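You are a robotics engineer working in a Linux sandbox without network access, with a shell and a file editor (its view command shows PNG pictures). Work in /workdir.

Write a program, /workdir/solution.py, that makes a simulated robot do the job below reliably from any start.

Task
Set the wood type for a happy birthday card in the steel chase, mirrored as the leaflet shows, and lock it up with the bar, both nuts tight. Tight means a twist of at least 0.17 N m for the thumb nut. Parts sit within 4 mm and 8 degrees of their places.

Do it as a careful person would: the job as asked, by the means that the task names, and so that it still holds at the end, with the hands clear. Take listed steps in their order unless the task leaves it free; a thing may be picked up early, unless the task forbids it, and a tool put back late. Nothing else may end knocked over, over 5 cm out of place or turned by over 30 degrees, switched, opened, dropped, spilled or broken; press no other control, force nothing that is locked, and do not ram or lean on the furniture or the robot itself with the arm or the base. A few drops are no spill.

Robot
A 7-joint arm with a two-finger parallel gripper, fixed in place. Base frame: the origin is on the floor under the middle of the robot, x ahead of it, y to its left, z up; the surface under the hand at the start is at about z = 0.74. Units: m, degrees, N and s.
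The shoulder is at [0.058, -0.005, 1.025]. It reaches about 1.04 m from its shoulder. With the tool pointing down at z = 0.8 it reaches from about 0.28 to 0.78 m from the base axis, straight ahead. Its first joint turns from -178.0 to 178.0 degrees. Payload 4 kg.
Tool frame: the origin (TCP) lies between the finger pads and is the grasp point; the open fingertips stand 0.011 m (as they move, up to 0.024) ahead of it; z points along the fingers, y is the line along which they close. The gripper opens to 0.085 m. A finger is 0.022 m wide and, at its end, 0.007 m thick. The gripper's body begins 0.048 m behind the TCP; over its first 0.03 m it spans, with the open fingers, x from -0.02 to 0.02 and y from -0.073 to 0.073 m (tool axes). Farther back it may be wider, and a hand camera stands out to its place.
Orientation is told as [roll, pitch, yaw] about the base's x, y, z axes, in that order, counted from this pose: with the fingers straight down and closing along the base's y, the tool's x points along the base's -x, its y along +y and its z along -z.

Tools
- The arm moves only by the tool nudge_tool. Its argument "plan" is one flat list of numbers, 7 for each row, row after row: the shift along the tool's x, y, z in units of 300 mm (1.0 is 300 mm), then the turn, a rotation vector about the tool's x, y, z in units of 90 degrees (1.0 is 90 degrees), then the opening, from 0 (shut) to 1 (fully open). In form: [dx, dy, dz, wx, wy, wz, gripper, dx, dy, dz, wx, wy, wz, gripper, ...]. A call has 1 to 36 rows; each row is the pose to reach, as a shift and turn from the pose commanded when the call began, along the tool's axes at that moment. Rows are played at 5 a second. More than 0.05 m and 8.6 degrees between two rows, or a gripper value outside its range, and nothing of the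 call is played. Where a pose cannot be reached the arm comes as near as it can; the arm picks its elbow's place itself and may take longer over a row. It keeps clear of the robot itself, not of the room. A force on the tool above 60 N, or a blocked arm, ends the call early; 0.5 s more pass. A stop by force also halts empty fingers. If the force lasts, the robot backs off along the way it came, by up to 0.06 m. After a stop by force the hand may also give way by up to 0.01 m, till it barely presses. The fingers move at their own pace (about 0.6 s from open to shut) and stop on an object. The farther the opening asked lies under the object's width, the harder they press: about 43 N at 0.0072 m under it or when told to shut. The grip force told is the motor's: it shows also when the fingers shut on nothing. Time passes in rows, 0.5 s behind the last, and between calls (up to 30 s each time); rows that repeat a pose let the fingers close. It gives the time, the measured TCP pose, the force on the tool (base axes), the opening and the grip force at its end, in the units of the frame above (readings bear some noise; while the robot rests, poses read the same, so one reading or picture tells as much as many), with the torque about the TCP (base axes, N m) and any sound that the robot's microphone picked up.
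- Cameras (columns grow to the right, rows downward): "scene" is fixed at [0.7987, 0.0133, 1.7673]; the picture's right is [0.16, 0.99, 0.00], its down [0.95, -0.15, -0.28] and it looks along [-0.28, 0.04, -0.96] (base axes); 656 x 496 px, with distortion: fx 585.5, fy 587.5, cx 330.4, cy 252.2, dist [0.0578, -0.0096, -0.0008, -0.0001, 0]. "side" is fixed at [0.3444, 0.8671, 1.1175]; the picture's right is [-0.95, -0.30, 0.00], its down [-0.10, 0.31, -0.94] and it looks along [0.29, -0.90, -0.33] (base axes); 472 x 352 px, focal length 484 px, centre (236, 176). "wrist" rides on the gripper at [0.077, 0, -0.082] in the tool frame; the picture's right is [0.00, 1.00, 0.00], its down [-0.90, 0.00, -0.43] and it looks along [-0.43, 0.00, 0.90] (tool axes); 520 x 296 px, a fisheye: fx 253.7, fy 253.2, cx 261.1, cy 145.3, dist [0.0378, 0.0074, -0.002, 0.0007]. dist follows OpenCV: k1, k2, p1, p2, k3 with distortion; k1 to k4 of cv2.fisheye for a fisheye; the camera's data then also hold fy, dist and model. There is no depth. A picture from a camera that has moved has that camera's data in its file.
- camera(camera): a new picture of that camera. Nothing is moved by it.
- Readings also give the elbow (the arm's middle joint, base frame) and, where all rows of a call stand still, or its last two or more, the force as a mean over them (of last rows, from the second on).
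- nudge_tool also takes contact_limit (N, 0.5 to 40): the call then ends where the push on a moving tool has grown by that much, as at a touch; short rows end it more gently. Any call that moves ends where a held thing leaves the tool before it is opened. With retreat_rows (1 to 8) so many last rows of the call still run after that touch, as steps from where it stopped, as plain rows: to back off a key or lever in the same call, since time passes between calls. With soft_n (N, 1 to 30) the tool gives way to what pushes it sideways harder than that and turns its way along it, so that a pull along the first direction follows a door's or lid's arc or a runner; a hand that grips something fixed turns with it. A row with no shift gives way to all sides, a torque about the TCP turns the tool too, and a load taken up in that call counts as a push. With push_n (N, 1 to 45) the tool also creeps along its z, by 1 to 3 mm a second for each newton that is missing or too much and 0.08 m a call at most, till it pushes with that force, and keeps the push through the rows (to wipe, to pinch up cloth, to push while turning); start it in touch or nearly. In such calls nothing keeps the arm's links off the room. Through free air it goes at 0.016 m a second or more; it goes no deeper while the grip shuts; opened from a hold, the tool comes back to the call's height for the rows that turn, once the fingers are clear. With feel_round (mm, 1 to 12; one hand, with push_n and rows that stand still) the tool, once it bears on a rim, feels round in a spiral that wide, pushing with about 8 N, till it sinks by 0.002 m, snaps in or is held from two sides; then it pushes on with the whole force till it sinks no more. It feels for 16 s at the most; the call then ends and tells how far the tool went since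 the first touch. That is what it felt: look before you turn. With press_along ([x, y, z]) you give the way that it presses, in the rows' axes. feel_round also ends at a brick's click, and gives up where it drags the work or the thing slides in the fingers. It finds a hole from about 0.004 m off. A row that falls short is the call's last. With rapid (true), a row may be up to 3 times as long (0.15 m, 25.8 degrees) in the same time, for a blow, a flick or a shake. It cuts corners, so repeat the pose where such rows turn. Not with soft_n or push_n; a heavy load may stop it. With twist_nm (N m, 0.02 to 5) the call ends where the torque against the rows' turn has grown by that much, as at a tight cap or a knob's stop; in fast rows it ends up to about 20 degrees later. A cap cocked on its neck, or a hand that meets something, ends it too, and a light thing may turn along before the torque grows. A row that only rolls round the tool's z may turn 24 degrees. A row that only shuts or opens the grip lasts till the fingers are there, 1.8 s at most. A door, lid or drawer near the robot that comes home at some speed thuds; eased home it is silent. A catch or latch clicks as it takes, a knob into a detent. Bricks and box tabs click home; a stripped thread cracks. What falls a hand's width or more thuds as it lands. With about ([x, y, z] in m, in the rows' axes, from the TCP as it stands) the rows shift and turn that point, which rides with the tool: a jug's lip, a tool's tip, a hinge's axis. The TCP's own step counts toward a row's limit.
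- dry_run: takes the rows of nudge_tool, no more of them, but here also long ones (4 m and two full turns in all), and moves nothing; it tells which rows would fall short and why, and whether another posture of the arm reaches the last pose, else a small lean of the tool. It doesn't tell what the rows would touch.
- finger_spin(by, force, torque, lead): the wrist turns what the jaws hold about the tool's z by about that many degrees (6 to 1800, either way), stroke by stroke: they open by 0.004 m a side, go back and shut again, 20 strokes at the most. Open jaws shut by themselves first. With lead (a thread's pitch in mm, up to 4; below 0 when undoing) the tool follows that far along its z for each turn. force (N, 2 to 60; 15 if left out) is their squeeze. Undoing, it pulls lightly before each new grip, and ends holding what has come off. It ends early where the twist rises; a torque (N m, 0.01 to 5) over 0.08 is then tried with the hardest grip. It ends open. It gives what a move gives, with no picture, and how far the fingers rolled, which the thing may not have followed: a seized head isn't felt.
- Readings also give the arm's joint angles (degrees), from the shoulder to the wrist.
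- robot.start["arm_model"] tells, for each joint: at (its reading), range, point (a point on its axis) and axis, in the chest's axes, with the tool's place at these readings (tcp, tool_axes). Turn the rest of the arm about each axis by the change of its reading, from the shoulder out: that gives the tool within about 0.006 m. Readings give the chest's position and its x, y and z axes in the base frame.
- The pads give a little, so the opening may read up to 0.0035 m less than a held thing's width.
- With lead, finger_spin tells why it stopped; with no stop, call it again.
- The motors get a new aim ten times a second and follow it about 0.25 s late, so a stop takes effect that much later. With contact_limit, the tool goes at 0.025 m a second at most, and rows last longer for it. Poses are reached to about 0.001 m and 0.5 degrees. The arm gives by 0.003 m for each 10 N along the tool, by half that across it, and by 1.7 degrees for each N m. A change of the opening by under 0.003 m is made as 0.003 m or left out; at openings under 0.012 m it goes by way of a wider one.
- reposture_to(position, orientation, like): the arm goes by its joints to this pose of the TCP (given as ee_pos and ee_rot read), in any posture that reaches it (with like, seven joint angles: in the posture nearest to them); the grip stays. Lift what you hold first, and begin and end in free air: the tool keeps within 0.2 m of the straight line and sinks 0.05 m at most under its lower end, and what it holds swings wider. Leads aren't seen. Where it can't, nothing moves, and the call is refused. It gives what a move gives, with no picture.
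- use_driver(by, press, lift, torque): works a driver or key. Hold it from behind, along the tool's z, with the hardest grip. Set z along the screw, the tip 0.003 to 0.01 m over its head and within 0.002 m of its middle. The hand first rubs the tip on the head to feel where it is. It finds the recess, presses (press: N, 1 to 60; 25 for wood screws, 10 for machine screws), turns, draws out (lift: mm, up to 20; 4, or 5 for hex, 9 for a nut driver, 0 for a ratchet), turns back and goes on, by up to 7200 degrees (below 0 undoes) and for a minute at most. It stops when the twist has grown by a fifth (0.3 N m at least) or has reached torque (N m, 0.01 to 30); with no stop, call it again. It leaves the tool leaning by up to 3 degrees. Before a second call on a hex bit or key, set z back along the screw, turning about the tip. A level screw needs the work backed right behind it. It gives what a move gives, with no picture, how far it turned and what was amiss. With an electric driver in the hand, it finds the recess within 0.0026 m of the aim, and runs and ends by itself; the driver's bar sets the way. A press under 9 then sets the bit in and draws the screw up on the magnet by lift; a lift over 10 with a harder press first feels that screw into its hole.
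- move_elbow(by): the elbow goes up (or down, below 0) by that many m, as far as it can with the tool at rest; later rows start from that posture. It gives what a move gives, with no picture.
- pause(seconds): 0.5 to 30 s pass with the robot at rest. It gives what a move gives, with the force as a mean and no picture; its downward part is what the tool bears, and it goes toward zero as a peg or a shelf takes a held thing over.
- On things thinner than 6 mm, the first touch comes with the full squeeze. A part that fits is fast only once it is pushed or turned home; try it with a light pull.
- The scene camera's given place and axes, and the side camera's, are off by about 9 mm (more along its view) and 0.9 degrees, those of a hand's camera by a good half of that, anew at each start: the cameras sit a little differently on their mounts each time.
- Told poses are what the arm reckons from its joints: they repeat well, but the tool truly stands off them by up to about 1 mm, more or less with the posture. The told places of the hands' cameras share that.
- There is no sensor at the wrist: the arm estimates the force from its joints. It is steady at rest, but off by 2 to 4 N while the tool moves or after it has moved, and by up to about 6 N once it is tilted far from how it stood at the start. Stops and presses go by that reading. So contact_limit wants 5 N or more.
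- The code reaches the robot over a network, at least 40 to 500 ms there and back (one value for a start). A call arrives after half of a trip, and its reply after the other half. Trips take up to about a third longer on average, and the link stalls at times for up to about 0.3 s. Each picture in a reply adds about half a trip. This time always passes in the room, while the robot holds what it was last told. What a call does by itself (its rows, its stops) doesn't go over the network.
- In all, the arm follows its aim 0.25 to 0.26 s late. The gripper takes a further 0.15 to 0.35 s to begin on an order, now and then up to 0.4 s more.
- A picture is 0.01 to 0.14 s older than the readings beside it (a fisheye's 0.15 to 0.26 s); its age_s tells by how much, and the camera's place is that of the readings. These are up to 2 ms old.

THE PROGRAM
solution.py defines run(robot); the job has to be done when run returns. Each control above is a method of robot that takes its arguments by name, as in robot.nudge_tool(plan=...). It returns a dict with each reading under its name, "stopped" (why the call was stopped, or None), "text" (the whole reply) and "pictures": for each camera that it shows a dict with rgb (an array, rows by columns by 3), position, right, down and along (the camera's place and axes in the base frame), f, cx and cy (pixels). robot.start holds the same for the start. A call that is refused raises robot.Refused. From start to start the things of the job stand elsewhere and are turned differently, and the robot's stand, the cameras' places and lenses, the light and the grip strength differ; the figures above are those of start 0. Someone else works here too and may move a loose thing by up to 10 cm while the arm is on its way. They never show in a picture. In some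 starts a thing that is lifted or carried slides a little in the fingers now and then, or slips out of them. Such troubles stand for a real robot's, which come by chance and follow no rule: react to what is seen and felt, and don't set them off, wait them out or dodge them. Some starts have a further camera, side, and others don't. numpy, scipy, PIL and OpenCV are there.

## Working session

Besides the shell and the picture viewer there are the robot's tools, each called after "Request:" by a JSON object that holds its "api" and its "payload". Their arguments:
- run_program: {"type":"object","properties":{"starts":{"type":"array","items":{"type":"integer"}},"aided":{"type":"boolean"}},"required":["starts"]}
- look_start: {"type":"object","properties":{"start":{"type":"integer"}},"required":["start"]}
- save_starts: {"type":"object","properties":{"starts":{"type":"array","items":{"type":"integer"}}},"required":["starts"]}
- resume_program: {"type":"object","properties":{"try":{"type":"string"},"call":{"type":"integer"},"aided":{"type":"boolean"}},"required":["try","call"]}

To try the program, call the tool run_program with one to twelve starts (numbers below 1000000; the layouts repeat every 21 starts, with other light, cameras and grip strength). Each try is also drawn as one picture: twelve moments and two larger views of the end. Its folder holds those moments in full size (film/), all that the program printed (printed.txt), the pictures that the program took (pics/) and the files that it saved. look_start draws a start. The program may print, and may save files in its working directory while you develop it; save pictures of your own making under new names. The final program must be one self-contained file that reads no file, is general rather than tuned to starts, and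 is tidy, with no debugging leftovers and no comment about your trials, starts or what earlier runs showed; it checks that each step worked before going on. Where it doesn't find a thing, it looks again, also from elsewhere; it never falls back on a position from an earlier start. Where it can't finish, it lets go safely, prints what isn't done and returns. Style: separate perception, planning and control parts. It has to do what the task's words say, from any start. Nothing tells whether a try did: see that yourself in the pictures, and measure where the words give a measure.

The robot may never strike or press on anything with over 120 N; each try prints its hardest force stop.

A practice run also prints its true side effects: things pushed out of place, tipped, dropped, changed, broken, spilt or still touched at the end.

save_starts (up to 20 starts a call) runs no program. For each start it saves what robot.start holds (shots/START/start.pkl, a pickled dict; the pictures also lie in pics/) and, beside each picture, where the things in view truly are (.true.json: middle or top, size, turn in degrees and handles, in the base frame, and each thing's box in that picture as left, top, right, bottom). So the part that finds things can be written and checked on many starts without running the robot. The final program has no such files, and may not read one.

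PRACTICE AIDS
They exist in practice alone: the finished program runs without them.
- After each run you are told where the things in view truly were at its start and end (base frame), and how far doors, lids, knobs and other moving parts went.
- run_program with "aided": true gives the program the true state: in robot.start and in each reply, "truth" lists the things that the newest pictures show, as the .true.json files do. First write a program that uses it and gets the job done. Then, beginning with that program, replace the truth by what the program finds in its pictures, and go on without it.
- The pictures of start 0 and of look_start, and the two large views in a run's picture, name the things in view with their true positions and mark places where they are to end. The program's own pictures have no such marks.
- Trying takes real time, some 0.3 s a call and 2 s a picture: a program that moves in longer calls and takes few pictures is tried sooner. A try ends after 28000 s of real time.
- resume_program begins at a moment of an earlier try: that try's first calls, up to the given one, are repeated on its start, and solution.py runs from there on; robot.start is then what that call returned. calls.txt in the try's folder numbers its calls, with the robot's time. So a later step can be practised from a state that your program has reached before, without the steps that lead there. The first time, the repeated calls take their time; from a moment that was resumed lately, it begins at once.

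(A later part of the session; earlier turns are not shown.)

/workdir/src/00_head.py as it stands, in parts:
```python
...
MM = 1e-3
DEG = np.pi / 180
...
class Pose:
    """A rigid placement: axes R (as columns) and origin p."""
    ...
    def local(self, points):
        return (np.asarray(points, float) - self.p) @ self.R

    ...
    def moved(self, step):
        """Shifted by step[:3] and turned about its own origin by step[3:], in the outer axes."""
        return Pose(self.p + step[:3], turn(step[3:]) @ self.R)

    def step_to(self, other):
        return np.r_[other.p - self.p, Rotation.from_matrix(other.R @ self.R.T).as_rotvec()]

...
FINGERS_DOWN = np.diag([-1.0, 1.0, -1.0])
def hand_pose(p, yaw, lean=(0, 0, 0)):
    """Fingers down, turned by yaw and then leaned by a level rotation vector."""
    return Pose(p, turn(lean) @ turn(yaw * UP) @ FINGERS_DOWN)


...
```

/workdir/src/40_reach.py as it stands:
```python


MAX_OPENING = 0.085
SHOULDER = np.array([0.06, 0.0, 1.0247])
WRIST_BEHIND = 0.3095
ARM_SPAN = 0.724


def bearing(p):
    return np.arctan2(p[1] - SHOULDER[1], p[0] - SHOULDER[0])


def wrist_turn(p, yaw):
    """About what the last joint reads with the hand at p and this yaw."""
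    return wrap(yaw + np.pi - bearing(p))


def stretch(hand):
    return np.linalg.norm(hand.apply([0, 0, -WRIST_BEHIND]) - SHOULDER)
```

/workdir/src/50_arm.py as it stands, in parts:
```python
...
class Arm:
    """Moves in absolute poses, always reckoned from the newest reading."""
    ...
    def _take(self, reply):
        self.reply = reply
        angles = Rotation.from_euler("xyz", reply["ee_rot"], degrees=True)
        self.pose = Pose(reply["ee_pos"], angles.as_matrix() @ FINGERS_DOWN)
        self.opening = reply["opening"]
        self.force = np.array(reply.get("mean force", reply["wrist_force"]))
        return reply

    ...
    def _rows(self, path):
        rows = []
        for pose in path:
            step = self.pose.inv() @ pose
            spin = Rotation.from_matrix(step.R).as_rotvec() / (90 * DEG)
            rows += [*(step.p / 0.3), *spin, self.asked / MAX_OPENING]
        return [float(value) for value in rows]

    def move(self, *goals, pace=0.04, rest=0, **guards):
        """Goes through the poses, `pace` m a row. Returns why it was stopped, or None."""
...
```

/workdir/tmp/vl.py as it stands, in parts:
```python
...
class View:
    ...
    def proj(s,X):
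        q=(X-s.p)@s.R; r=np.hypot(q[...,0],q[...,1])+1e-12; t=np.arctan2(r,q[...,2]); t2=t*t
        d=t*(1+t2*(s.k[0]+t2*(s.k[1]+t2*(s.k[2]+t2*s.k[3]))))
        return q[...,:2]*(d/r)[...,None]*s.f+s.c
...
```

```bash
cd /workdir; cat solution.py | tail -60; cat tmp/vl.py tmp/glyph.py
```

```text
        joint = self.reply["joint angles"][6] * DEG
        p = self.pose.p
        yaw = joint + wrap(wrist_turn(p, yaw) - joint) + bearing(p) - np.pi
        path = []
        for goal in goals:
            to_yaw, to_lean = yaw_and_lean(goal)
            near = yaw + wrap(to_yaw - yaw)
            if abs(near - yaw) < 30 * DEG and abs(near + np.pi - bearing(goal.p)) < 200 * DEG:
                to_yaw = near
            else:
                to_yaw = wrist_turn(goal.p, to_yaw) + bearing(goal.p) - np.pi
            swing = abs(to_yaw - yaw) + np.linalg.norm(to_lean - lean)
            count = int(max(np.linalg.norm(goal.p - p) / pace, swing / (8 * DEG))) + 1
            for t in np.arange(1, count + 1) / count:
                path.append(hand_pose(p + t * (goal.p - p), yaw + t * (to_yaw - yaw), lean + t * (to_lean - lean)))
            p, yaw, lean = goal.p, to_yaw, to_lean
        return path

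    def _rows(self, path):
        rows = []
        for pose in path:
            step = self.pose.inv() @ pose
            spin = Rotation.from_matrix(step.R).as_rotvec() / (90 * DEG)
            rows += [*(step.p / 0.3), *spin, self.asked / MAX_OPENING]
        return [float(value) for value in rows]

    def move(self, *goals, pace=0.04, rest=0, **guards):
        """Goes through the poses, `pace` m a row. Returns why it was stopped, or None."""
        path = self._path(goals, pace)
        path += path[-1:] * rest
        while path:
            count = 1
            while count < min(len(path), 36) and np.linalg.norm(self.pose.step_to(path[count])[3:]) < 170 * DEG:
                count += 1
            rows, path = self._rows(path[:count]), path[count:]
            reply = self._take(self.robot.nudge_tool(plan=rows, **guards))
            if reply["stopped"]:
                return reply["stopped"]
            if "out of reach" in reply["text"]:
                return "out of reach"
        return None

    def grip(self, opening):
        self.asked = float(np.clip(opening, 0, MAX_OPENING))
        self._take(self.robot.nudge_tool(plan=self._rows([self.pose] * 3)))

    def rest(self, seconds=0.5):
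        self._take(self.robot.pause(seconds=seconds))
import pickle
def run(robot):
    a=Arm(robot); log=[]
    a.move(Pose([*a.pose.p[:2],max(a.pose.p[2],1.06)],a.pose.R))
    for r,az in [(0.42,0),(0.42,-40),(0.70,-36),(0.70,-12),(0.70,12),(0.70,36),(0.42,40)]:
        az*=DEG; out=np.array([np.cos(az),np.sin(az),0])
        h=hand_pose([0,0,0],az+np.pi,np.cross(out,UP)*25*DEG)
        h.p=np.array([0.06,0,1.17])+(r-0.06)*out-h.R@[0.077,0,-0.082]
        s=a.move(h,rest=2)
        if s: print(s)
        log.append(('over',robot.camera(camera='wrist'),a.reply))
    pickle.dump(log,open('log.pkl','wb'))
import numpy as np, cv2, pickle
from scipy.spatial.transform import Rotation as Rot
class View:
    def __init__(s,pic,he=np.zeros(6)):
        s.rgb=pic['rgb']; s.f=np.array([pic['f'],pic.get('fy',pic['f'])]); s.c=np.array([pic['cx'],pic['cy']]); s.k=np.array(pic['dist'])
        A=np.stack([pic['right'],pic['down'],pic['along']],1); U,_,V=np.linalg.svd(A); s.R0=U@V; s.p0=np.array(pic['position'],float); s.set(he)
    def set(s,he):
        s.R=s.R0@Rot.from_rotvec(he[:3]).as_matrix(); s.p=s.p0+s.R0@he[3:6]
    def proj(s,X):
        q=(X-s.p)@s.R; r=np.hypot(q[...,0],q[...,1])+1e-12; t=np.arctan2(r,q[...,2]); t2=t*t
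        d=t*(1+t2*(s.k[0]+t2*(s.k[1]+t2*(s.k[2]+t2*s.k[3]))))
        return q[...,:2]*(d/r)[...,None]*s.f+s.c
    def ray(s,uv):
        m=(np.asarray(uv,float)-s.c)/s.f; d=np.linalg.norm(m,axis=-1)+1e-12; t=d.copy()
        for _ in range(8):
            t2=t*t; t=d/(1+t2*(s.k[0]+t2*(s.k[1]+t2*(s.k[2]+t2*s.k[3]))))
        q=np.concatenate([m*(np.sin(t)/d)[...,None],np.cos(t)[...,None]],-1)
        return q@s.R.T
    def ortho(s,o,ex,ey,w,h,res):
        a=(np.arange(w)-(w-1)/2)*res; b=(np.arange(h)-(h-1)/2)*res
        X=np.array(o)+a[None,:,None]*np.array(ex)+b[:,None,None]*np.array(ey)
        uv=s.proj(X).astype(np.float32)
        return cv2.remap(s.rgb,uv[...,0],uv[...,1],cv2.INTER_CUBIC)
from scipy.optimize import least_squares
from scipy.ndimage import map_coordinates
GAM=[1.0]
def Rz(a): return np.array([[np.cos(a),-np.sin(a),0],[np.sin(a),np.cos(a),0],[0,0,1]])
def box_edges(lo,hi,n=(12,12,3),m=0.1):
    P=[];T=[];N=[]
    lo=np.array(lo,float);hi=np.array(hi,float)
    for ax in range(3):
        a,b=[k for k in range(3) if k!=ax]
        for sa in (0,1):
            for sb in (0,1):
                for t in (np.arange(n[ax])+0.5)/n[ax]:
                    p=np.zeros(3); p[ax]=lo[ax]+t*(hi[ax]-lo[ax]); p[a]=(lo,hi)[sa][a]; p[b]=(lo,hi)[sb][b]
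                    P.append(p); T.append(np.eye(3)[ax]); N.append([np.eye(3)[a]*(2*sa-1),np.eye(3)[b]*(2*sb-1)])
    return np.array(P),np.array(T),np.array(N)
def hidden(P,eye,boxes,sh=2e-4):
    d=eye-P; d=np.where(abs(d)<1e-9,1e-9,d); h=np.zeros(len(P),bool)
    for lo,hi in boxes:
        t0=(np.array(lo)+sh-P)/d; t1=(np.array(hi)-sh-P)/d
        a=np.minimum(t0,t1).max(1); b=np.maximum(t0,t1).min(1)
        h|=(b>np.maximum(a,0))&(a<1)
    return h
def find_edges(img,uv,tan,rng):
    n=np.stack([-tan[:,1],tan[:,0]],1); s=np.arange(-rng-1,rng+1.01,0.5)
    prof=0
    for o in (-1,0,1):
        q=(uv[:,None]+o*tan[:,None]+s[None,:,None]*n[:,None]).astype(np.float32)
        prof=prof+cv2.remap(img,q[...,0],q[...,1],cv2.INTER_CUBIC)/3
    g=np.linalg.norm(prof[:,2:]-prof[:,:-2],axis=2); s=s[1:-1]
    k=np.argmax(g[:,1:-1]*(1-0.3*(s[1:-1]/rng)**2),1)+1; i=np.arange(len(k))
    a,b,c=g[i,k-1],g[i,k],g[i,k+1]; ok=(b>=a)&(b>=c)
    off=s[k]+0.5*np.clip(0.5*(a-c)/np.minimum(a-2*b+c,-1e-6),-1,1)
    return uv+off[:,None]*n,n,np.where(ok,b,0)
def fingers_mask(uv): return (uv[:,1]>188)&((uv[:,0]<190)|(uv[:,0]>345))
def fit(model,x0,views,setv,free,ranges=(5,3,2,1.5),prior=None,show=None,minc=12):
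    x=np.array(x0,float)
    for rng in ranges:
        obs=[]
        for vi,v in enumerate(views):
            setv(v,x,vi); P,T,ok=model(x,v.p,True)
            uv=v.proj(P); t=v.proj(P+1e-4*T)-uv; t/=np.linalg.norm(t,axis=1)[:,None]+1e-12
            ok=ok&(uv[:,0]>5)&(uv[:,0]<514)&(uv[:,1]>5)&(uv[:,1]<290)&~fingers_mask(uv)
            idx=np.nonzero(ok)[0]
            if len(idx)==0: obs.append((idx,np.zeros((0,2)),np.zeros((0,2)),np.zeros(0))); continue
            q,n,g=find_edges(255*(v.rgb.astype(np.float32)/255)**GAM[0],uv[idx],t[idx],rng); k=g>minc
            obs.append((idx[k],q[k],n[k],np.minimum(1,g[k]/40)))
        def res(y):
            z=x.copy(); z[free]=y; out=[]
            for vi,(v,(idx,q,n,w)) in enumerate(zip(views,obs)):
                setv(v,z,vi); P=model(z,v.p,False)[idx]; out.append(w*((v.proj(P)-q)*n).sum(1))
            if prior: out.append(prior(z))
            return np.concatenate(out)
        y=x[free].copy(); nob=sum(len(o[0]) for o in obs)
        r0=res(y); J=np.stack([(res(y+1e-6*e)-r0)/1e-6 for e in np.eye(len(y))],1); d=np.zeros(len(y))
        for it in range(8):
            r=r0+J@d; w=1/(1+(r/max(0.3,rng/6))**2); w[nob:]=1
            H=(J*w[:,None]).T@J+1e-3*np.eye(len(y)); d=-np.linalg.solve(H,(J*w[:,None]).T@r0)
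        x[free]=y+d; fit.sd=np.zeros(len(x)); fit.sd[free]=0.3*np.sqrt(np.diag(np.linalg.inv(H)))
    print(rng,len(r),np.median(abs(r[:nob])))
    return x,obs
def draw(model,x,v,S=3):
    im=cv2.resize(v.rgb[:,:,::-1],None,fx=S,fy=S,interpolation=cv2.INTER_CUBIC); P,T,ok=model(x,v.p,True)
    for u in v.proj(P[ok]): cv2.circle(im,tuple(np.round(((u+0.5)*S-0.5)*16).astype(int)),16,(0,255,255),-1,cv2.LINE_AA,4)
    return im
import numpy as np
def unit(v): return v/(np.linalg.norm(v,axis=-1,keepdims=True)+1e-12)
def rounded(*corners):
    points=[]
    for i,(x,y,*radius) in enumerate(corners):
        corner=np.array([x,y],float)
        if not radius: points.append(corner); continue
        a,b=(unit(np.array(corners[k%len(corners)][:2])-corner)*radius[0] for k in (i-1,i+1))
        points+=[corner+a*(1-np.sin(t))+b*(1-np.cos(t)) for t in np.linspace(0,np.pi/2,5)]
    return np.array(points)
def mirrored(*half): return rounded(*half,*[(-x,y) for x,y in half[::-1] if x])
def oval(c,a,b,ang):
    t=np.arange(14)*2*np.pi/14; z=(c+a*np.cos(t)+1j*b*np.sin(t))*np.exp(1j*ang); return np.stack([z.real,z.imag],1)
W,H,S=9.3,15.5,4.8
G={
 'H':[mirrored((W-S,S/2),(W-S,H),(W,H),(W,-H),(W-S,-H),(W-S,-S/2))],
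 'A':[mirrored((3.5,H),(W,-H),(4.4,-H),(3.3,-9.5)),mirrored((0,7.3),(2.4,-5.3))],
 'Y':[mirrored((0,4.5),(4.5,H),(W,H),(S/2,-1.7),(S/2,-H))],
 'T':[mirrored((W,H),(W,H-S),(S/2,H-S),(S/2,-H))],
 'I':[mirrored((2.8,H),(2.8,-H))],
 'L':[rounded((W,H),(W,-H),(-W,-H),(-W,S-H),(W-S,S-H),(W-S,H))],
 'E':[rounded((W,H),(W,-H),(-W,-H),(-W,S-H),(W-S,S-H),(W-S,-S/2),(-6.4,-S/2),(-6.4,S/2),(W-S,S/2),(W-S,H-S),(-W,H-S),(-W,H))],
 'D':[rounded((W,H),(W,-H),(-W,-H,8),(-W,H,8)),rounded((W-S,H-S),(W-S,S-H),(S-W,S-H,3.2),(S-W,H-S,3.2))],
 'P':[rounded((W,H),(W,-H),(W-S,-H),(W-S,-4),(-W,-4,8),(-W,H,8)),rounded((W-S,H-S),(W-S,0.8),(S-W,0.8,3.2),(S-W,H-S,3.2))],
 'R':[rounded((W,H),(W,-H),(W-S,-H),(W-S,-2.7),(0,-2.7),(-4.3,-H),(-W,-H),(-4.7,-1.9),(-8,0.6),(-W,5),(-W,H,8)),rounded((W-S,H-S),(W-S,2.1),(S-W,2.1,3.2),(S-W,H-S,3.2))],
 'B':[rounded((W,H),(W,-H),(-W,-H,7),(-W,-3.5),(-8.4,-0.5),(-6.3,1.6),(-7.8,3.8),(-8.2,6),(-8.2,H,7)),rounded((W-S,H-S),(W-S,3.4),(-3.4,3.4,2.5),(-3.4,H-S,2.5)),rounded((W-S,-1.4),(W-S,S-H),(S-W,S-H,2.5),(S-W,-1.4,2.5))],
 '*':[oval(0,3,3,0)]+[oval(8,4.1,2.4,k*np.pi/4) for k in range(8)],
}
def samples(polys,step=1.2):
    P=[];T=[]
    for p in polys:
        for a,b in zip(p,np.roll(p,-1,0)):
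            L=np.linalg.norm(b-a); n=max(1,int(L/step))
            for t in (np.arange(n)+0.5)/n: P.append(a+t*(b-a)); T.append((b-a)/L)
    return np.pad(np.array(P)*1e-3,((0,0),(0,1))),np.pad(np.array(T),((0,0),(0,1)))
```

View /workdir/start0/pics/000_scene.png

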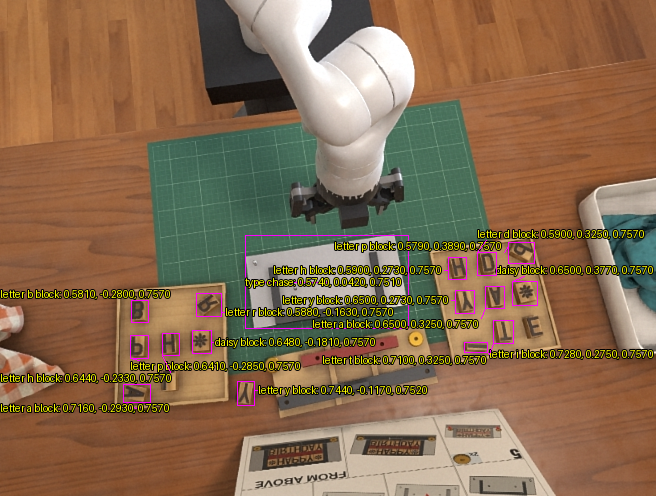

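```bash
cd /workdir; cat > tmp/ov.py <<'E'
import pickle,sys,numpy as np,cv2
s=sys.argv[1]
log=pickle.load(open(f'runs/009_start{s}/log.pkl','rb'))
ims=[l[1]['pictures']['wrist']['rgb'][:,:,::-1] for l in log]
ims.append(ims[0]*0)
cv2.imwrite('tmp/a.png',np.vstack([np.hstack(ims[:3]),np.hstack(ims[3:6]),np.hstack([ims[6],ims[7],ims[7]])]))
print(log[0][1]['truth'][:3])
print({k:v for k,v in log[0][1]['pictures']['wrist'].items() if k!='rgb'})
E
python tmp/ov.py 22
```

```text
[{'name': 'type chase', 'centre': [0.526, 0.078, 0.751], 'size': [0.27, 0.13, 0.022], 'yaw': -93.0, 'tilt': 0, 'foot_top_z': [0.74, 0.762]}, {'name': 'daisy block', 'centre': [0.6, 0.427, 0.757], 'size': [0.028, 0.034, 0.023], 'yaw': -87.0, 'tilt': 0, 'foot_top_z': [0.745, 0.768]}, {'name': 'letter h block', 'centre': [0.54, 0.323, 0.757], 'size': [0.022, 0.034, 0.023], 'yaw': -89.0, 'tilt': 0, 'foot_top_z': [0.745, 0.768]}]
{'position': array([ 0.4216, -0.0012,  1.1704]), 'right': array([-0.0044, -1.    , -0.0053]), 'down': array([-1.    ,  0.0044,  0.0099]), 'along': array([-0.0099,  0.0053, -1.    ]), 'f': 253.7, 'cx': 261.1, 'cy': 145.3, 'fy': 253.2, 'dist': array([ 0.0378,  0.0074, -0.002 ,  0.0007]), 'model': 'fisheye', 'age_s': 0.191}
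```

View /workdir/tmp/a.png

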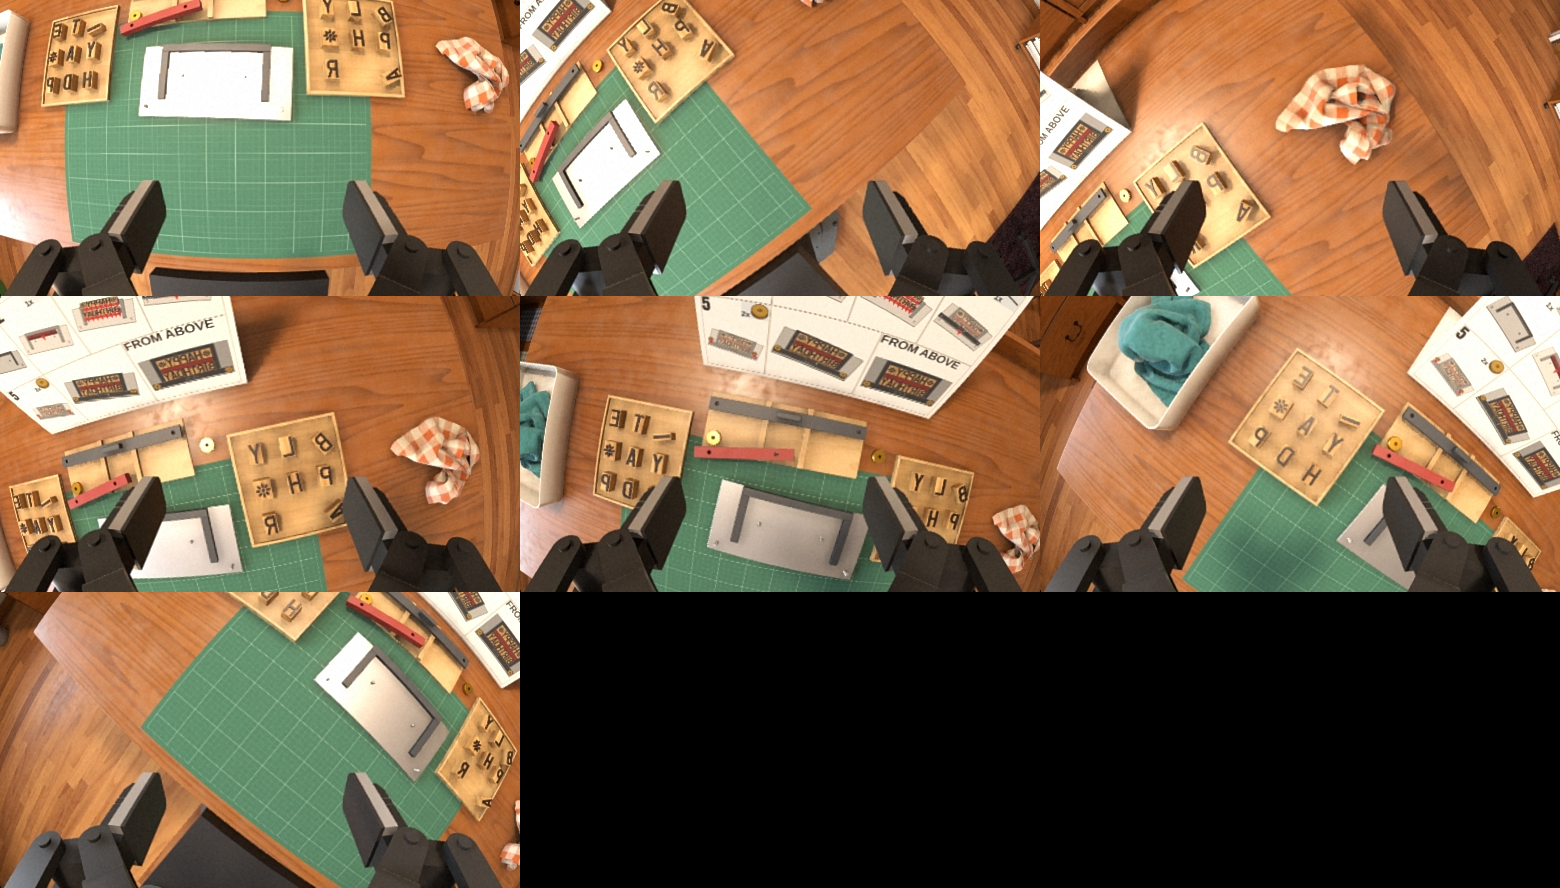

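```bash
cd /workdir; cat > tmp/ov2.py <<'E'
import pickle,sys,numpy as np,cv2
sys.path.insert(0,'tmp')
from vl import *
out=[]
for s in [22,29,30,32,33,39]:
    log=pickle.load(open(f'runs/009_start{s}/log.pkl','rb'))
    res=0.002; xs=np.arange(1.0,0.2,-res); ys=np.arange(0.65,-0.65,-res)
    X=np.stack([*np.meshgrid(xs,ys,indexing='ij'),np.full((len(xs),len(ys)),0.755)],-1)
    acc=0;W=0
    for l in log:
        v=View(l[1]['pictures']['wrist']); uv=v.proj(X).astype(np.float32)
        im=cv2.remap(v.rgb,uv[...,0],uv[...,1],cv2.INTER_LINEAR).astype(float)
        u,w=uv[...,0],uv[...,1]
        ok=(u>2)&(u<517)&(w>2)&(w<262)&~((w>175)&((u<172)|(u>338)))
        d=X-v.p; c=-d[...,2]/np.linalg.norm(d,axis=-1)
        wt=ok*c**16
        acc=acc+im*wt[...,None]; W=W+wt
    out.append((acc/(W[...,None]+1e-12))[:,:,::-1])
cv2.imwrite('tmp/a.png',np.vstack([np.hstack(out[i:i+2]) for i in (0,2,4)]))
E
python tmp/ov2.py
```

```text
[ WARN:0@1.523] global loadsave.cpp:1063 imwrite_ Unsupported depth image for selected encoder is fallbacked to CV_8U.
```

View /workdir/tmp/a.png

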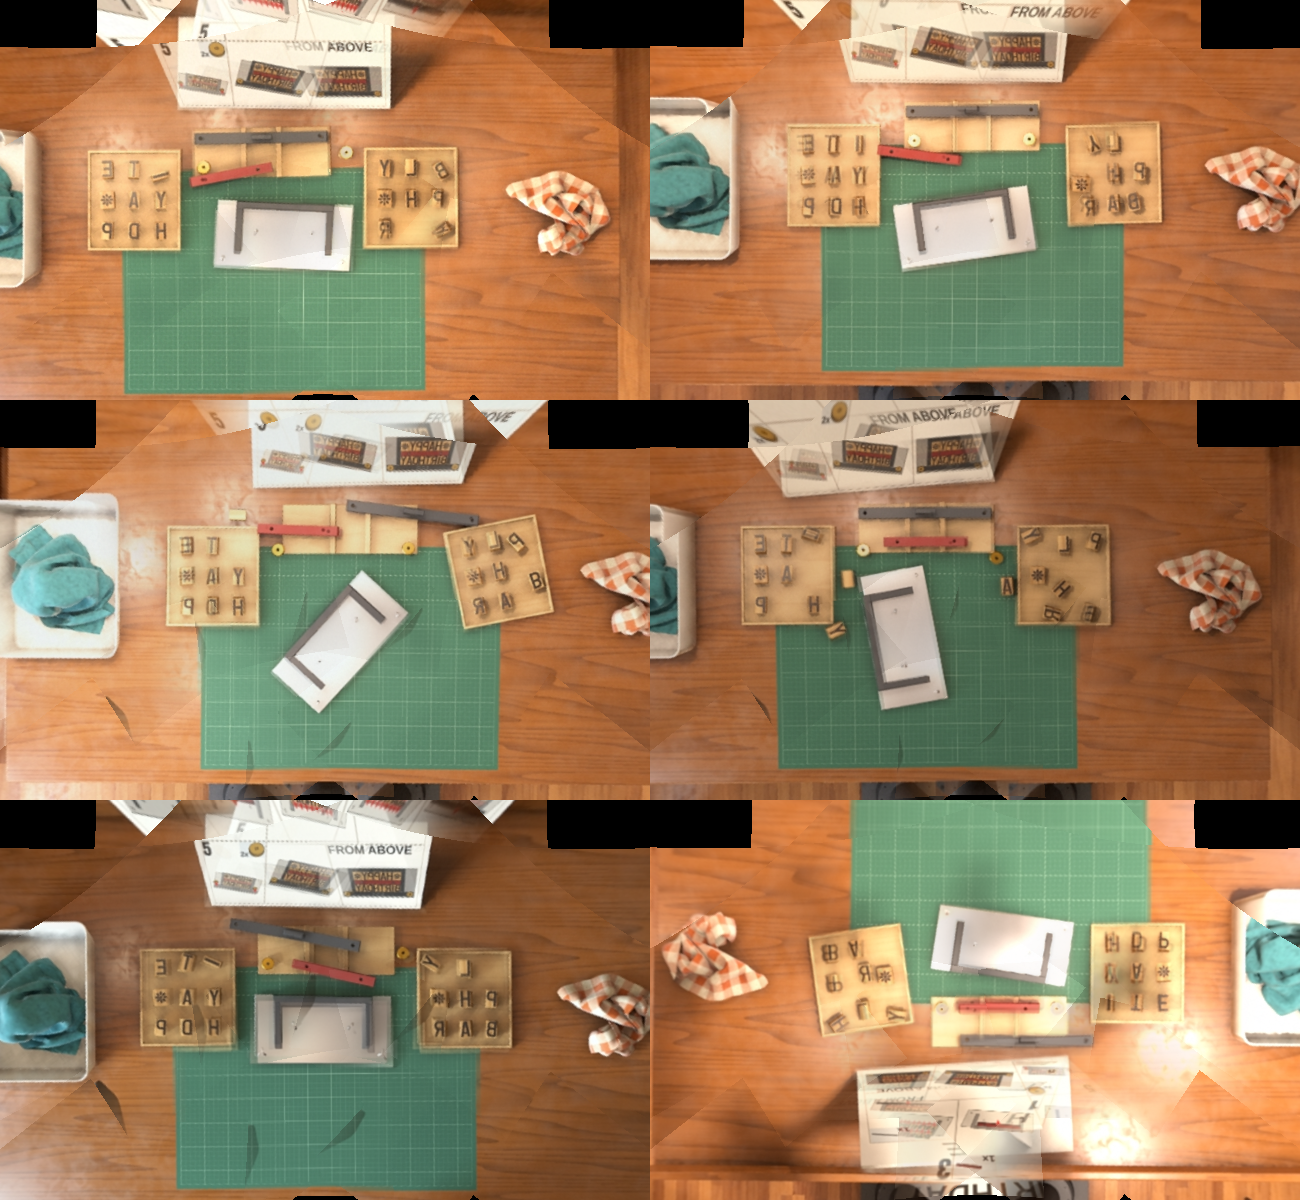

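```bash
cd /workdir; cat > tmp/t.py <<'E'
import json,glob,numpy as np
for s in range(20):
    th={}
    for f in glob.glob(f'shots/{s}/**/*.true.json',recursive=True):
        d=json.load(open(f)); d=d if isinstance(d,list) else d.get('things',d)
        for t in d: th[(t['name'],tuple(t['centre']))]=t
    ch=[t for t in th.values() if 'chase' in t['name']][0]
    bl=[t for t in th.values() if 'block' in t['name']]
    r=lambda t:np.hypot(t['centre'][0]-0.0,t['centre'][1])
    print(s,'chase',ch['centre'][:2],ch['yaw'],'n',len(bl),'far',[(t['name'].split()[-2][0],round(r(t),2),int(t['yaw']-np.degrees(np.arctan2(t['centre'][1],t['centre'][0]))+90)%360) for t in bl if r(t)>0.77],'odd',[(t['name'].split()[-2][0],t['tilt'],t['foot_top_z']) for t in bl if t['tilt'] or t['foot_top_z'][1] not in (0.768,0.763,0.769,0.764)])
E
python tmp/t.py
```

```text
0 chase [0.574, 0.042] -90.0 n 15 far [('i', np.float64(0.78), 238), ('t', np.float64(0.78), 333), ('a', np.float64(0.77), 93)] odd []
1 chase [0.526, 0.078] -93.0 n 15 far [] odd []
2 chase [0.529, -0.02] -94.0 n 15 far [] odd []
3 chase [0.592, -0.04] -92.0 n 15 far [] odd []
4 chase [0.475, -0.11] -49.0 n 15 far [('a', np.float64(0.79), 315)] odd []
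5 chase [0.585, 0.16] -103.0 n 15 far [('d', np.float64(0.81), 327), ('a', np.float64(0.78), 325), ('i', np.float64(0.81), 162), ('t', np.float64(0.83), 327)] odd []
6 chase [0.528, 0.002] -90.0 n 15 far [] odd []
7 chase [0.587, 0.092] -87.0 n 15 far [('d', np.float64(0.78), 330), ('t', np.float64(0.8), 330)] odd []
8 chase [0.542, 0.014] -82.0 n 15 far [] odd []
9 chase [0.517, -0.03] -42.0 n 15 far [('p', np.float64(0.81), 71), ('i', np.float64(0.79), 255)] odd [('i', 90, [0.74, 0.753])]
10 chase [0.519, 0.05] -65.0 n 15 far [('t', np.float64(0.78), 333), ('y', np.float64(0.78), 185)] odd []
11 chase [0.524, 0.145] 10.0 n 15 far [('d', np.float64(0.78), 330), ('t', np.float64(0.8), 330), ('d', np.float64(0.8), 225)] odd [('i', 90, [0.74, 0.753])]
12 chase [0.536, 0.008] -90.0 n 15 far [] odd []
13 chase [0.518, 0.055] -172.0 n 15 far [('d', np.float64(0.78), 330), ('i', np.float64(0.78), 335), ('t', np.float64(0.8), 330)] odd []
14 chase [0.603, 0.072] -91.0 n 15 far [('t', np.float64(0.78), 333), ('y', np.float64(0.79), 252)] odd []
15 chase [0.601, -0.048] -91.0 n 15 far [('h', np.float64(0.81), 248), ('y', np.float64(0.77), 188)] odd []
16 chase [0.524, -0.051] 161.0 n 15 far [('p', np.float64(0.83), 119), ('y', np.float64(0.8), 13)] odd []
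17 chase [0.528, 0.01] -94.0 n 15 far [] odd []
18 chase [0.708, -0.056] 82.0 n 15 far [('p', np.float64(0.8), 204), ('d', np.float64(0.78), 203)] odd []
19 chase [0.494, 0.058] 76.0 n 15 far [] odd []
```

```bash
cd /workdir; cat > tmp/m.py <<'E'
import cv2,numpy as np
ims=[cv2.imread(f'tmp/raw_{s}_scene.png') for s in range(20)]
ims=[cv2.resize(i,(400,302),interpolation=cv2.INTER_AREA) for i in ims]
cv2.imwrite('tmp/a.png',np.vstack([np.hstack(ims[i:i+4]) for i in range(0,20,4)]))
E
python tmp/m.py
```

```text
(no output)
```

View /workdir/tmp/a.png

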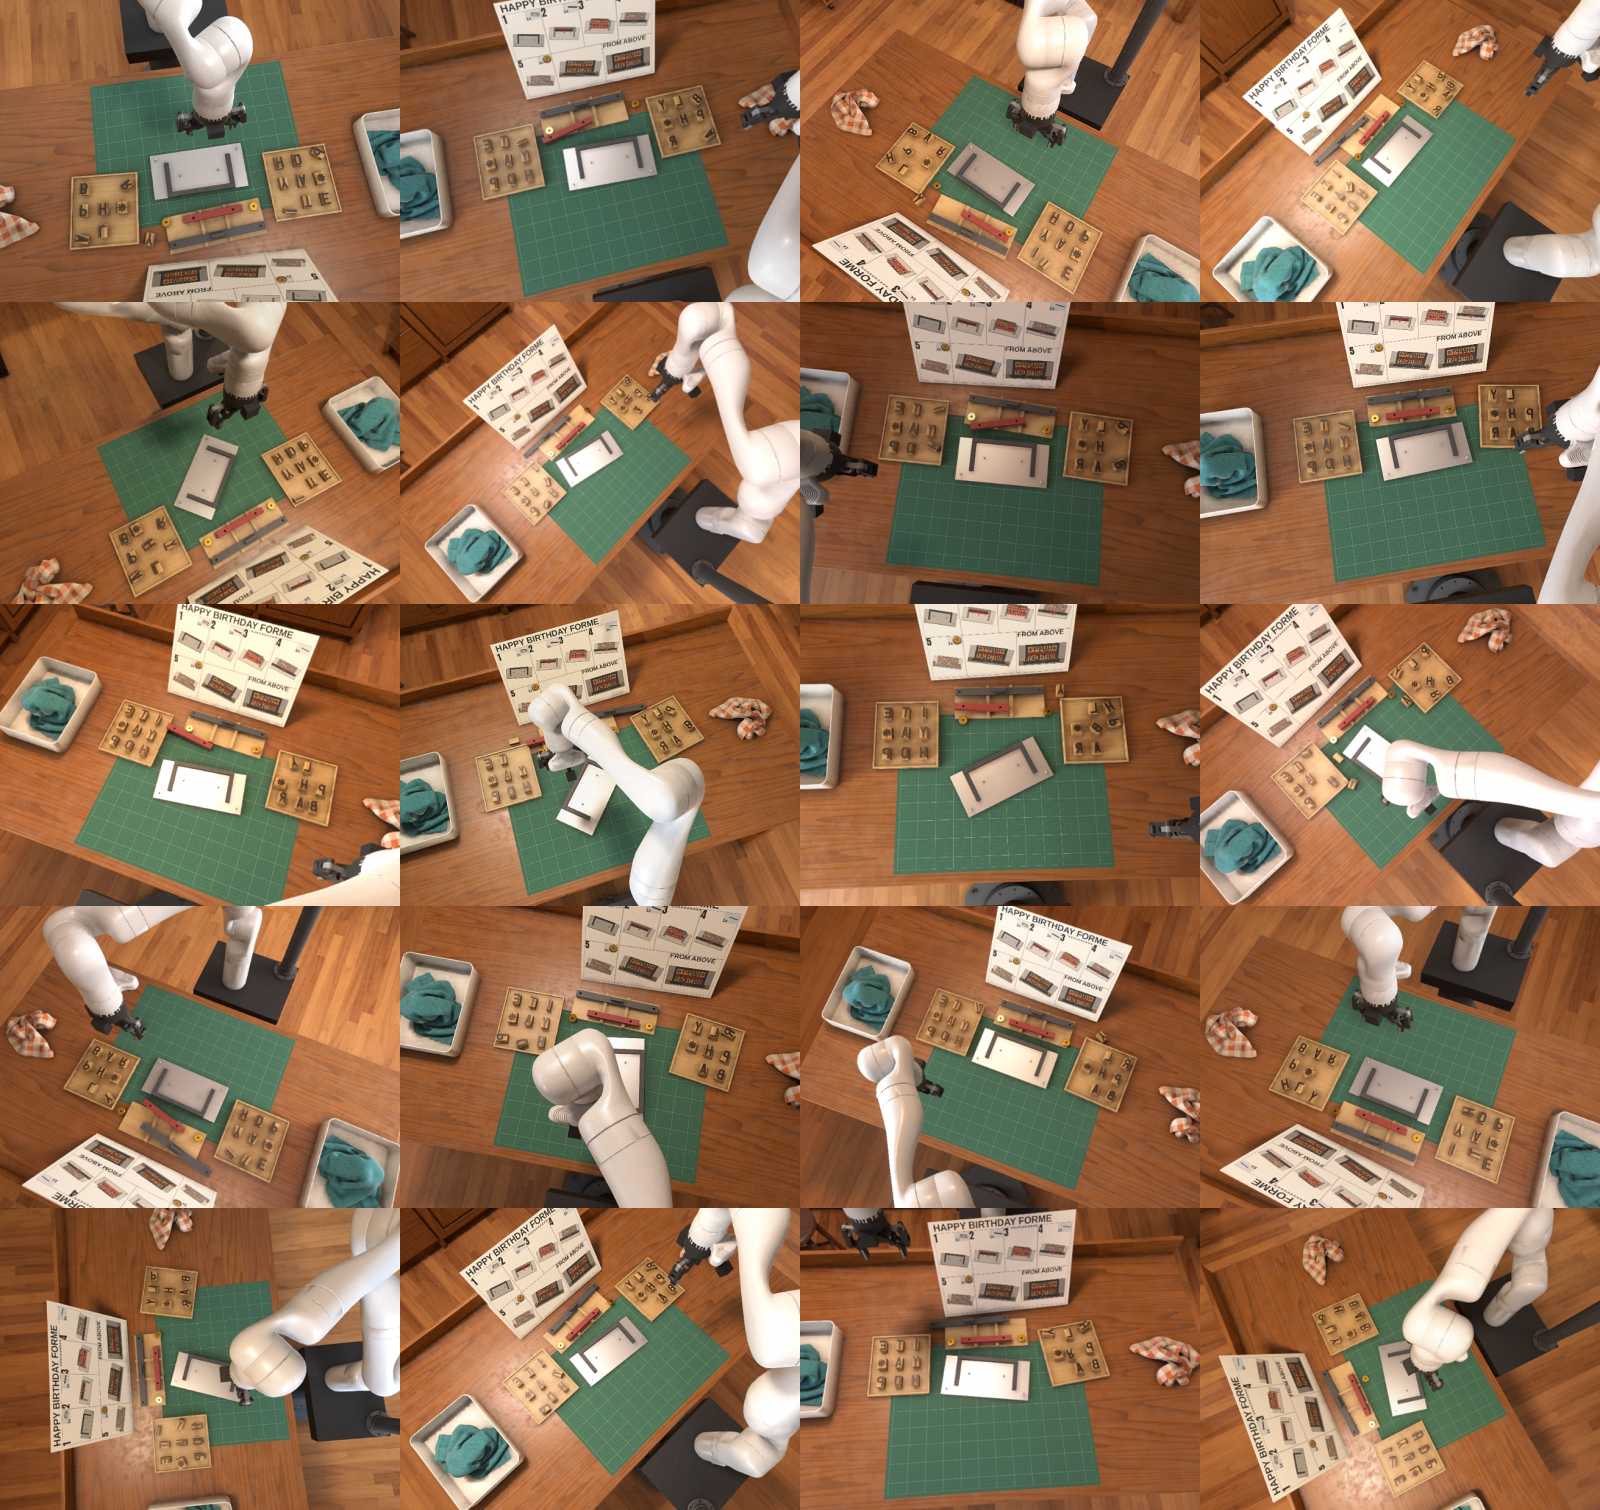

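```bash
cd /workdir; cat > tmp/t.py <<'E'
import pickle,numpy as np
exec(open('src/00_head.py').read())
np.set_printoptions(precision=4,suppress=True,linewidth=200)
for s in range(20):
    r=pickle.load(open(f'shots/{s}/start.pkl','rb')); p=r['pictures']['wrist']
    h=Pose(r['ee_pos'],Rotation.from_euler('xyz',r['ee_rot'],degrees=True).as_matrix()@FINGERS_DOWN)
    print(s,h.local(p['position']),np.array(p['along'])@h.R,p['f'],p['cx'],p['cy'],p['rgb'].shape[:2],r['ee_pos'],r['chest position'],int(r['joint angles'][6]),int(r['joint angles'][2]))
E
python tmp/t.py; ls runs/007_start0 runs/008_start0; head -c 2500 runs/008_start0/printed.txt
```

```text
0 [ 0.0765  0.0001 -0.0817] [-0.4306 -0.0009  0.9026] 253.7 261.1 145.3 (296, 520) [0.5384, 0.0773, 0.9955] [0.0, 0.0, 1.0247] 146 -54
1 [ 0.0767 -0.0001 -0.0818] [-0.4303 -0.0002  0.9027] 253.7 261.1 145.3 (296, 520) [0.4778, -0.2587, 1.0422] [0.0, 0.0001, 1.0247] -136 31
2 [ 0.0767 -0.0003 -0.0817] [-0.4319 -0.0003  0.902 ] 253.7 261.1 145.3 (296, 520) [0.4533, 0.0767, 1.0312] [-0.0001, 0.0001, 1.0249] 145 -64
3 [ 0.0763  0.0002 -0.0816] [-0.4299  0.0007  0.9029] 253.7 261.1 145.3 (296, 520) [0.3408, -0.3426, 1.0616] [-0.0001, 0.0, 1.0249] -128 0
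4 [ 0.0774 -0.0003 -0.0817] [-0.4309 -0.0014  0.9024] 253.7 261.1 145.3 (296, 520) [0.4588, -0.0338, 1.0551] [-0.0, 0.0001, 1.0249] 140 80
5 [ 0.0771  0.0004 -0.0817] [-0.4301 -0.0006  0.9029] 253.7 261.1 145.3 (296, 520) [0.5244, -0.1533, 1.016] [0.0001, -0.0001, 1.0249] -144 42
6 [ 0.0774  0.     -0.0814] [-0.4311  0.0011  0.9023] 253.7 261.1 145.3 (296, 520) [0.4277, 0.306, 1.0568] [0.0001, 0.0, 1.025] 137 -7
7 [ 0.0771  0.0006 -0.0818] [-0.4305 -0.0018  0.9027] 253.7 261.1 145.3 (296, 520) [0.4912, -0.1303, 1.0349] [0.0002, 0.0001, 1.0249] -145 48
8 [ 0.0775  0.0001 -0.0818] [-0.4312  0.0006  0.9022] 253.7 261.1 145.3 (296, 520) [0.3618, -0.344, 1.0353] [0.0001, -0.0001, 1.0247] -130 1
9 [ 0.0767 -0.0004 -0.0816] [-0.4299  0.0002  0.9029] 253.7 261.1 145.3 (296, 520) [0.5424, 0.0303, 0.9799] [-0.0001, -0.0001, 1.0248] 151 -53
10 [ 0.0768 -0.0001 -0.0815] [-0.4305  0.0007  0.9026] 253.7 261.1 145.3 (296, 520) [0.3555, -0.2914, 1.0226] [0.0, 0.0001, 1.0246] -134 2
11 [ 0.0767  0.0003 -0.0815] [-0.4302  0.0007  0.9027] 253.7 261.1 145.3 (296, 520) [0.4035, 0.1609, 0.9808] [0.0, -0.0001, 1.0247] 138 -46
12 [ 0.0773 -0.0001 -0.082 ] [-0.4281  0.0008  0.9038] 253.7 261.1 145.3 (296, 520) [0.5174, -0.1652, 1.0271] [-0.0001, 0.0, 1.0248] -143 42
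13 [ 0.0772  0.0003 -0.0817] [-0.4314 -0.0005  0.9021] 253.7 261.1 145.3 (296, 520) [0.4393, 0.1366, 1.0476] [0.0, -0.0001, 1.025] 138 -62
14 [ 0.0766 -0.0004 -0.0817] [-0.4319 -0.0003  0.9019] 253.7 261.1 145.3 (296, 520) [0.3734, 0.2689, 1.0079] [0.0, 0.0001, 1.0247] 135 -12
15 [ 0.0771  0.0007 -0.0817] [-0.4311 -0.0001  0.9023] 253.7 261.1 145.3 (296, 520) [0.5147, -0.1108, 1.0071] [-0.0001, -0.0002, 1.0247] -148 44
16 [ 0.0766  0.0006 -0.0815] [-0.4293 -0.001   0.9032] 253.7 261.1 145.3 (296, 520) [0.4592, -0.0254, 1.0815] [-0.0, 0.0001, 1.0246] 140 79
17 [ 0.0765  0.0005 -0.0818] [-0.4304 -0.002   0.9027] 253.7 261.1 145.3 (296, 520) [0.49, -0.2346, 1.0337] [-0.0001, -0.0, 1.0248] -137 37
18 [ 0.0763  0.0002 -0.0816] [-0.4296  0.0001  0.903 ] 253.7 261.1 145.3 (296, 520) [0.4557, -0.2956, 1.0301] [-0.0001, 0.0002, 1.0248] -134 24
19 [ 0.0774  0.0002 -0.0818] [-0.4303 -0.0016  0.9027] 253.7 261.1 145.3 (296, 520) [0.4502, 0.0955, 1.0471] [0.0001, -0.0001, 1.0248] 143 -64
runs/007_start0:
calls.txt
film
film.png
pics
printed.txt
solution.py

runs/008_start0:
calls.txt
film
film.png
pics
printed.txt
solution.py
x.3 (550.8 39.7 839.7) (550.2 39.5 840.0) (550.5 40.7 840.0) (550.4 40.7 839.8) (550.4 40.7 839.9) (550.5 40.7 839.9) (549.5 41.8 839.8) (549.5 41.7 839.9) (549.5 41.7 839.8) (549.5 41.7 839.8) (549.5 41.7 839.8) (548.6 43.0 839.9)
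z.3 (548.6 42.9 840.0) (548.6 42.9 838.8) (548.6 42.9 839.0) (548.6 42.9 839.0) (548.6 42.8 837.8) (548.6 42.8 837.9) (548.6 42.8 837.9) (548.8 42.7 836.9) (548.7 42.7 837.0) (548.7 42.7 837.0)
z5.3 (548.4 42.8 842.3) (549.4 42.8 847.4) (548.9 42.8 852.7) (548.8 42.6 858.2) (548.7 42.4 863.3) (548.2 42.4 868.6) (549.0 42.3 873.9) (548.8 42.2 879.4)
z5.3 3rows (549.0 42.6 873.7) (549.6 42.5 868.6) (548.9 42.8 862.9) (549.0 42.8 857.6) (548.8 43.0 852.5) (548.8 42.9 847.3) (549.0 42.6 842.2) (548.5 42.6 836.4)
z.3 limit (548.5 42.6 836.8) (548.7 42.6 835.7) (548.7 42.6 835.8) (548.7 42.6 835.8) (548.8 42.7 834.6) (548.8 42.8 834.7) (548.8 42.8 834.8) (548.8 42.8 834.7)
x.3 soft (548.8 42.8 834.7) (548.8 42.8 834.7) (548.8 43.8 833.7) (548.8 43.7 833.9) (547.9 43.8 834.0) (547.9 43.8 834.0) (548.2 44.8 834.0) (548.2 44.7 833.9) (548.2 44.7 834.0) (547.0 44.9 834.0)
x.3 rapid (547.4 45.8 833.9) (547.3 45.7 833.8) (547.3 45.7 833.8) (547.3 45.7 833.8) (546.3 47.1 834.0) (546.4 46.9 834.1) (546.4 46.9 834.0) (546.4 46.9 834.0)
x.3 about (546.4 46.9 834.0) (545.4 48.2 834.1) (545.6 48.1 834.1) (545.5 48.1 834.0) (545.5 48.1 834.0) (545.8 49.0 833.9) (545.8 48.9 833.8) (544.5 49.0 834.0)
w.15 (0.1 -0.1 -59.7) (0.1 -0.1 -60.1) (0.1 -0.1 -60.2) (0.1 -0.1 -60.2) (0.1 -0.1 -60.2) (0.1 -0.1 -60.6) (0.1 -0.1 -60.7) (0.1 -0.1 -60.7)
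w5.2 (0.1 -0.1 -66.1) (0.0 0.0 -71.2) (0.0 0.0 -76.6) (0.0 0.0 -81.8) (0.0 0.0 -87.1) (0.0 0.0 -92.1) (-0.1 0.0 -97.5) (-0.1 0.0 -102.4)
wx.15 (0.0 0.0 -102.3) (-0.1 0.0 -102.3) (-0.5 0.0 -102.4) (-0.6 -0.1 -102.3) (-0.6 -0.1 -102.3) (-1.1 -0.1 -102.3) (-1.0 -0.1 -102.3) (-1.0 -0.1 -102.3) (-1.1 -0.1 -102.3) (-1.6 -0.1 -102.3)
[0.55, 0.0401, 0.8398] [-0.2, -0.2, -90.0] 81.2
[0.5501, 0.0403, 0.8399] [-0.2, -0.2, -90.1] 81.9
[0.5504, 0.0403, 0.84] [-0.2, -0.2, -89.6] 82.7
[0.5506, 0.0415, 0.8402] [-0.2, -0.2, -89.6] 83.5
[0.5505, 0.0414, 0.84] [-0.2, -0.2, -89.6] 84.2
```

```bash
cd /workdir; cat src/00_head.py src/40_reach.py src/50_arm.py > solution.py; cat >> solution.py <<'E'
import pickle
def run(robot):
    a=Arm(robot); log=[]; rs=np.random.RandomState(0)
    base=hand_pose([0.52,0.05,0.86],np.pi+0.5)
    a.move(base,rest=2)
    for name,d,w,rest in [('d3',3,1.5,0),('d8',8,4,0),('d3rest',3,1.5,2),('d20',20,5,0)]:
        E=[];goal=a.pose; cmd=a.pose
        for k in range(10):
            sg=(-1)**k
            step=np.r_[sg*(d+rs.rand(3))*MM,0,0,sg*(w+0.5*rs.rand())*DEG]
            new=a.pose.moved(step)
            before=a.pose
            a._take(robot.nudge_tool(plan=a._rows([new]*(1+rest))))
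            e1=new.step_to(a.pose); a.rest(0.5); e2=new.step_to(a.pose)
            E.append(np.r_[e1[:3]/MM,e1[5]/DEG,e2[:3]/MM,e2[5]/DEG])
        E=np.array(E); log.append(E)
        print(name,'rms',np.sqrt((E**2).mean(0)).round(2))
        print(E[:,4:].round(1).tolist())
E
```

```text
(no output)
```

Request:
{"api": "run_program", "payload": {"starts": [0], "aided": true}}

```text
start 0: the program ran to its end; ended at 81 s after 81 calls; force stops 0; side effects: none; picture: runs/010_start0/film.png
truly, at the start (base frame, m): type chase middle [0.574, 0.042, 0.751], turned -90.0 degrees; daisy block middle [0.65, 0.377, 0.757], turned -87.0 degrees; letter h block middle [0.59, 0.273, 0.757], turned -89.0 degrees; letter a block middle [0.65, 0.325, 0.757], turned -92.0 degrees; letter p block middle [0.579, 0.389, 0.757], turned 142.0 degrees; letter p block middle [0.641, -0.285, 0.757], turned -97.0 degrees; letter y block middle [0.65, 0.273, 0.757], turned -90.0 degrees; daisy block middle [0.648, -0.181, 0.757], turned -94.0 degrees; letter b block middle [0.581, -0.28, 0.757], turned -96.0 degrees; letter i block middle [0.728, 0.275, 0.757], turned 169.0 degrees; letter r block middle [0.588, -0.163, 0.757], turned -151.0 degrees; letter t block middle [0.71, 0.325, 0.757], turned -93.0 degrees; letter h block middle [0.644, -0.233, 0.757], turned -92.0 degrees; letter d block middle [0.59, 0.325, 0.757], turned -91.0 degrees; letter a block middle [0.716, -0.293, 0.757], turned -19.0 degrees; letter y block middle [0.744, -0.117, 0.752], turned -106.0 degrees
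truly, at the end (base frame, m): type chase middle [0.574, 0.042, 0.751], turned -90.0 degrees; daisy block middle [0.65, 0.377, 0.757], turned -87.0 degrees; letter h block middle [0.59, 0.273, 0.757], turned -89.0 degrees; letter a block middle [0.65, 0.325, 0.757], turned -92.0 degrees; letter p block middle [0.579, 0.389, 0.757], turned 142.0 degrees; letter p block middle [0.641, -0.285, 0.757], turned -97.0 degrees; letter y block middle [0.65, 0.273, 0.757], turned -90.0 degrees; daisy block middle [0.648, -0.181, 0.757], turned -94.0 degrees; letter b block middle [0.581, -0.28, 0.757], turned -96.0 degrees; letter i block middle [0.728, 0.275, 0.757], turned 169.0 degrees; letter r block middle [0.588, -0.163, 0.757], turned -151.0 degrees; letter t block middle [0.71, 0.325, 0.757], turned -93.0 degrees; letter h block middle [0.644, -0.233, 0.757], turned -92.0 degrees; letter d block middle [0.59, 0.325, 0.757], turned -91.0 degrees; letter a block middle [0.716, -0.293, 0.757], turned -19.0 degrees; letter y block middle [0.744, -0.117, 0.752], turned -106.0 degrees
d3 rms [0.36 0.41 0.38 0.27 0.34 0.39 0.44 0.31]
[[0.2, -0.2, -0.4, -0.3], [-0.6, 0.1, 0.4, 0.4], [0.2, 0.4, -0.4, -0.4], [0.6, -0.1, 0.5, 0.2], [-0.5, 0.1, -0.7, -0.4], [0.2, -0.1, 0.4, 0.4], [-0.0, -0.3, -0.2, -0.2], [-0.1, 0.5, -0.3, -0.0], [0.0, -0.8, 0.4, -0.1], [-0.3, 0.5, 0.5, 0.3]]
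d8 rms [0.5  0.47 0.52 0.17 0.37 0.38 0.35 0.19]
[[0.0, -0.3, -0.4, -0.2], [0.4, -0.3, 0.1, 0.1], [-0.4, 0.8, -0.4, 0.2], [0.3, -0.1, 0.4, -0.1], [-0.3, -0.2, -0.3, -0.3], [-0.0, 0.3, 0.5, 0.2], [0.4, 0.1, -0.5, -0.2], [0.3, -0.4, 0.4, 0.2], [-0.8, -0.3, -0.1, -0.0], [0.2, 0.3, -0.1, 0.1]]
d3rest rms [0.36 0.35 0.37 0.24 0.35 0.33 0.34 0.24]
[[0.2, 0.4, -0.3, -0.1], [0.5, -0.1, 0.7, 0.2], [-0.4, 0.1, -0.2, -0.1], [-0.2, -0.4, -0.2, 0.3], [-0.2, -0.0, -0.0, -0.5], [-0.1, 0.2, 0.0, 0.3], [0.5, -0.3, 0.1, -0.1], [-0.4, 0.4, 0.1, 0.1], [0.5, -0.7, 0.2, 0.1], [-0.4, 0.2, -0.6, -0.1]]
d20 rms [0.36 0.36 0.46 0.29 0.44 0.4  0.31 0.35]
[[0.4, 0.1, 0.0, -0.2], [0.0, -0.2, 0.0, 0.4], [-0.4, -0.1, -0.1, -0.5], [0.3, 0.1, 0.5, 0.6], [-0.3, -0.2, -0.2, -0.5], [0.2, 0.7, -0.3, 0.1], [-0.0, -0.3, 0.5, -0.1], [0.8, -0.1, -0.2, 0.2], [-0.8, -0.6, -0.1, -0.0], [0.4, 0.8, 0.6, -0.3]]
```

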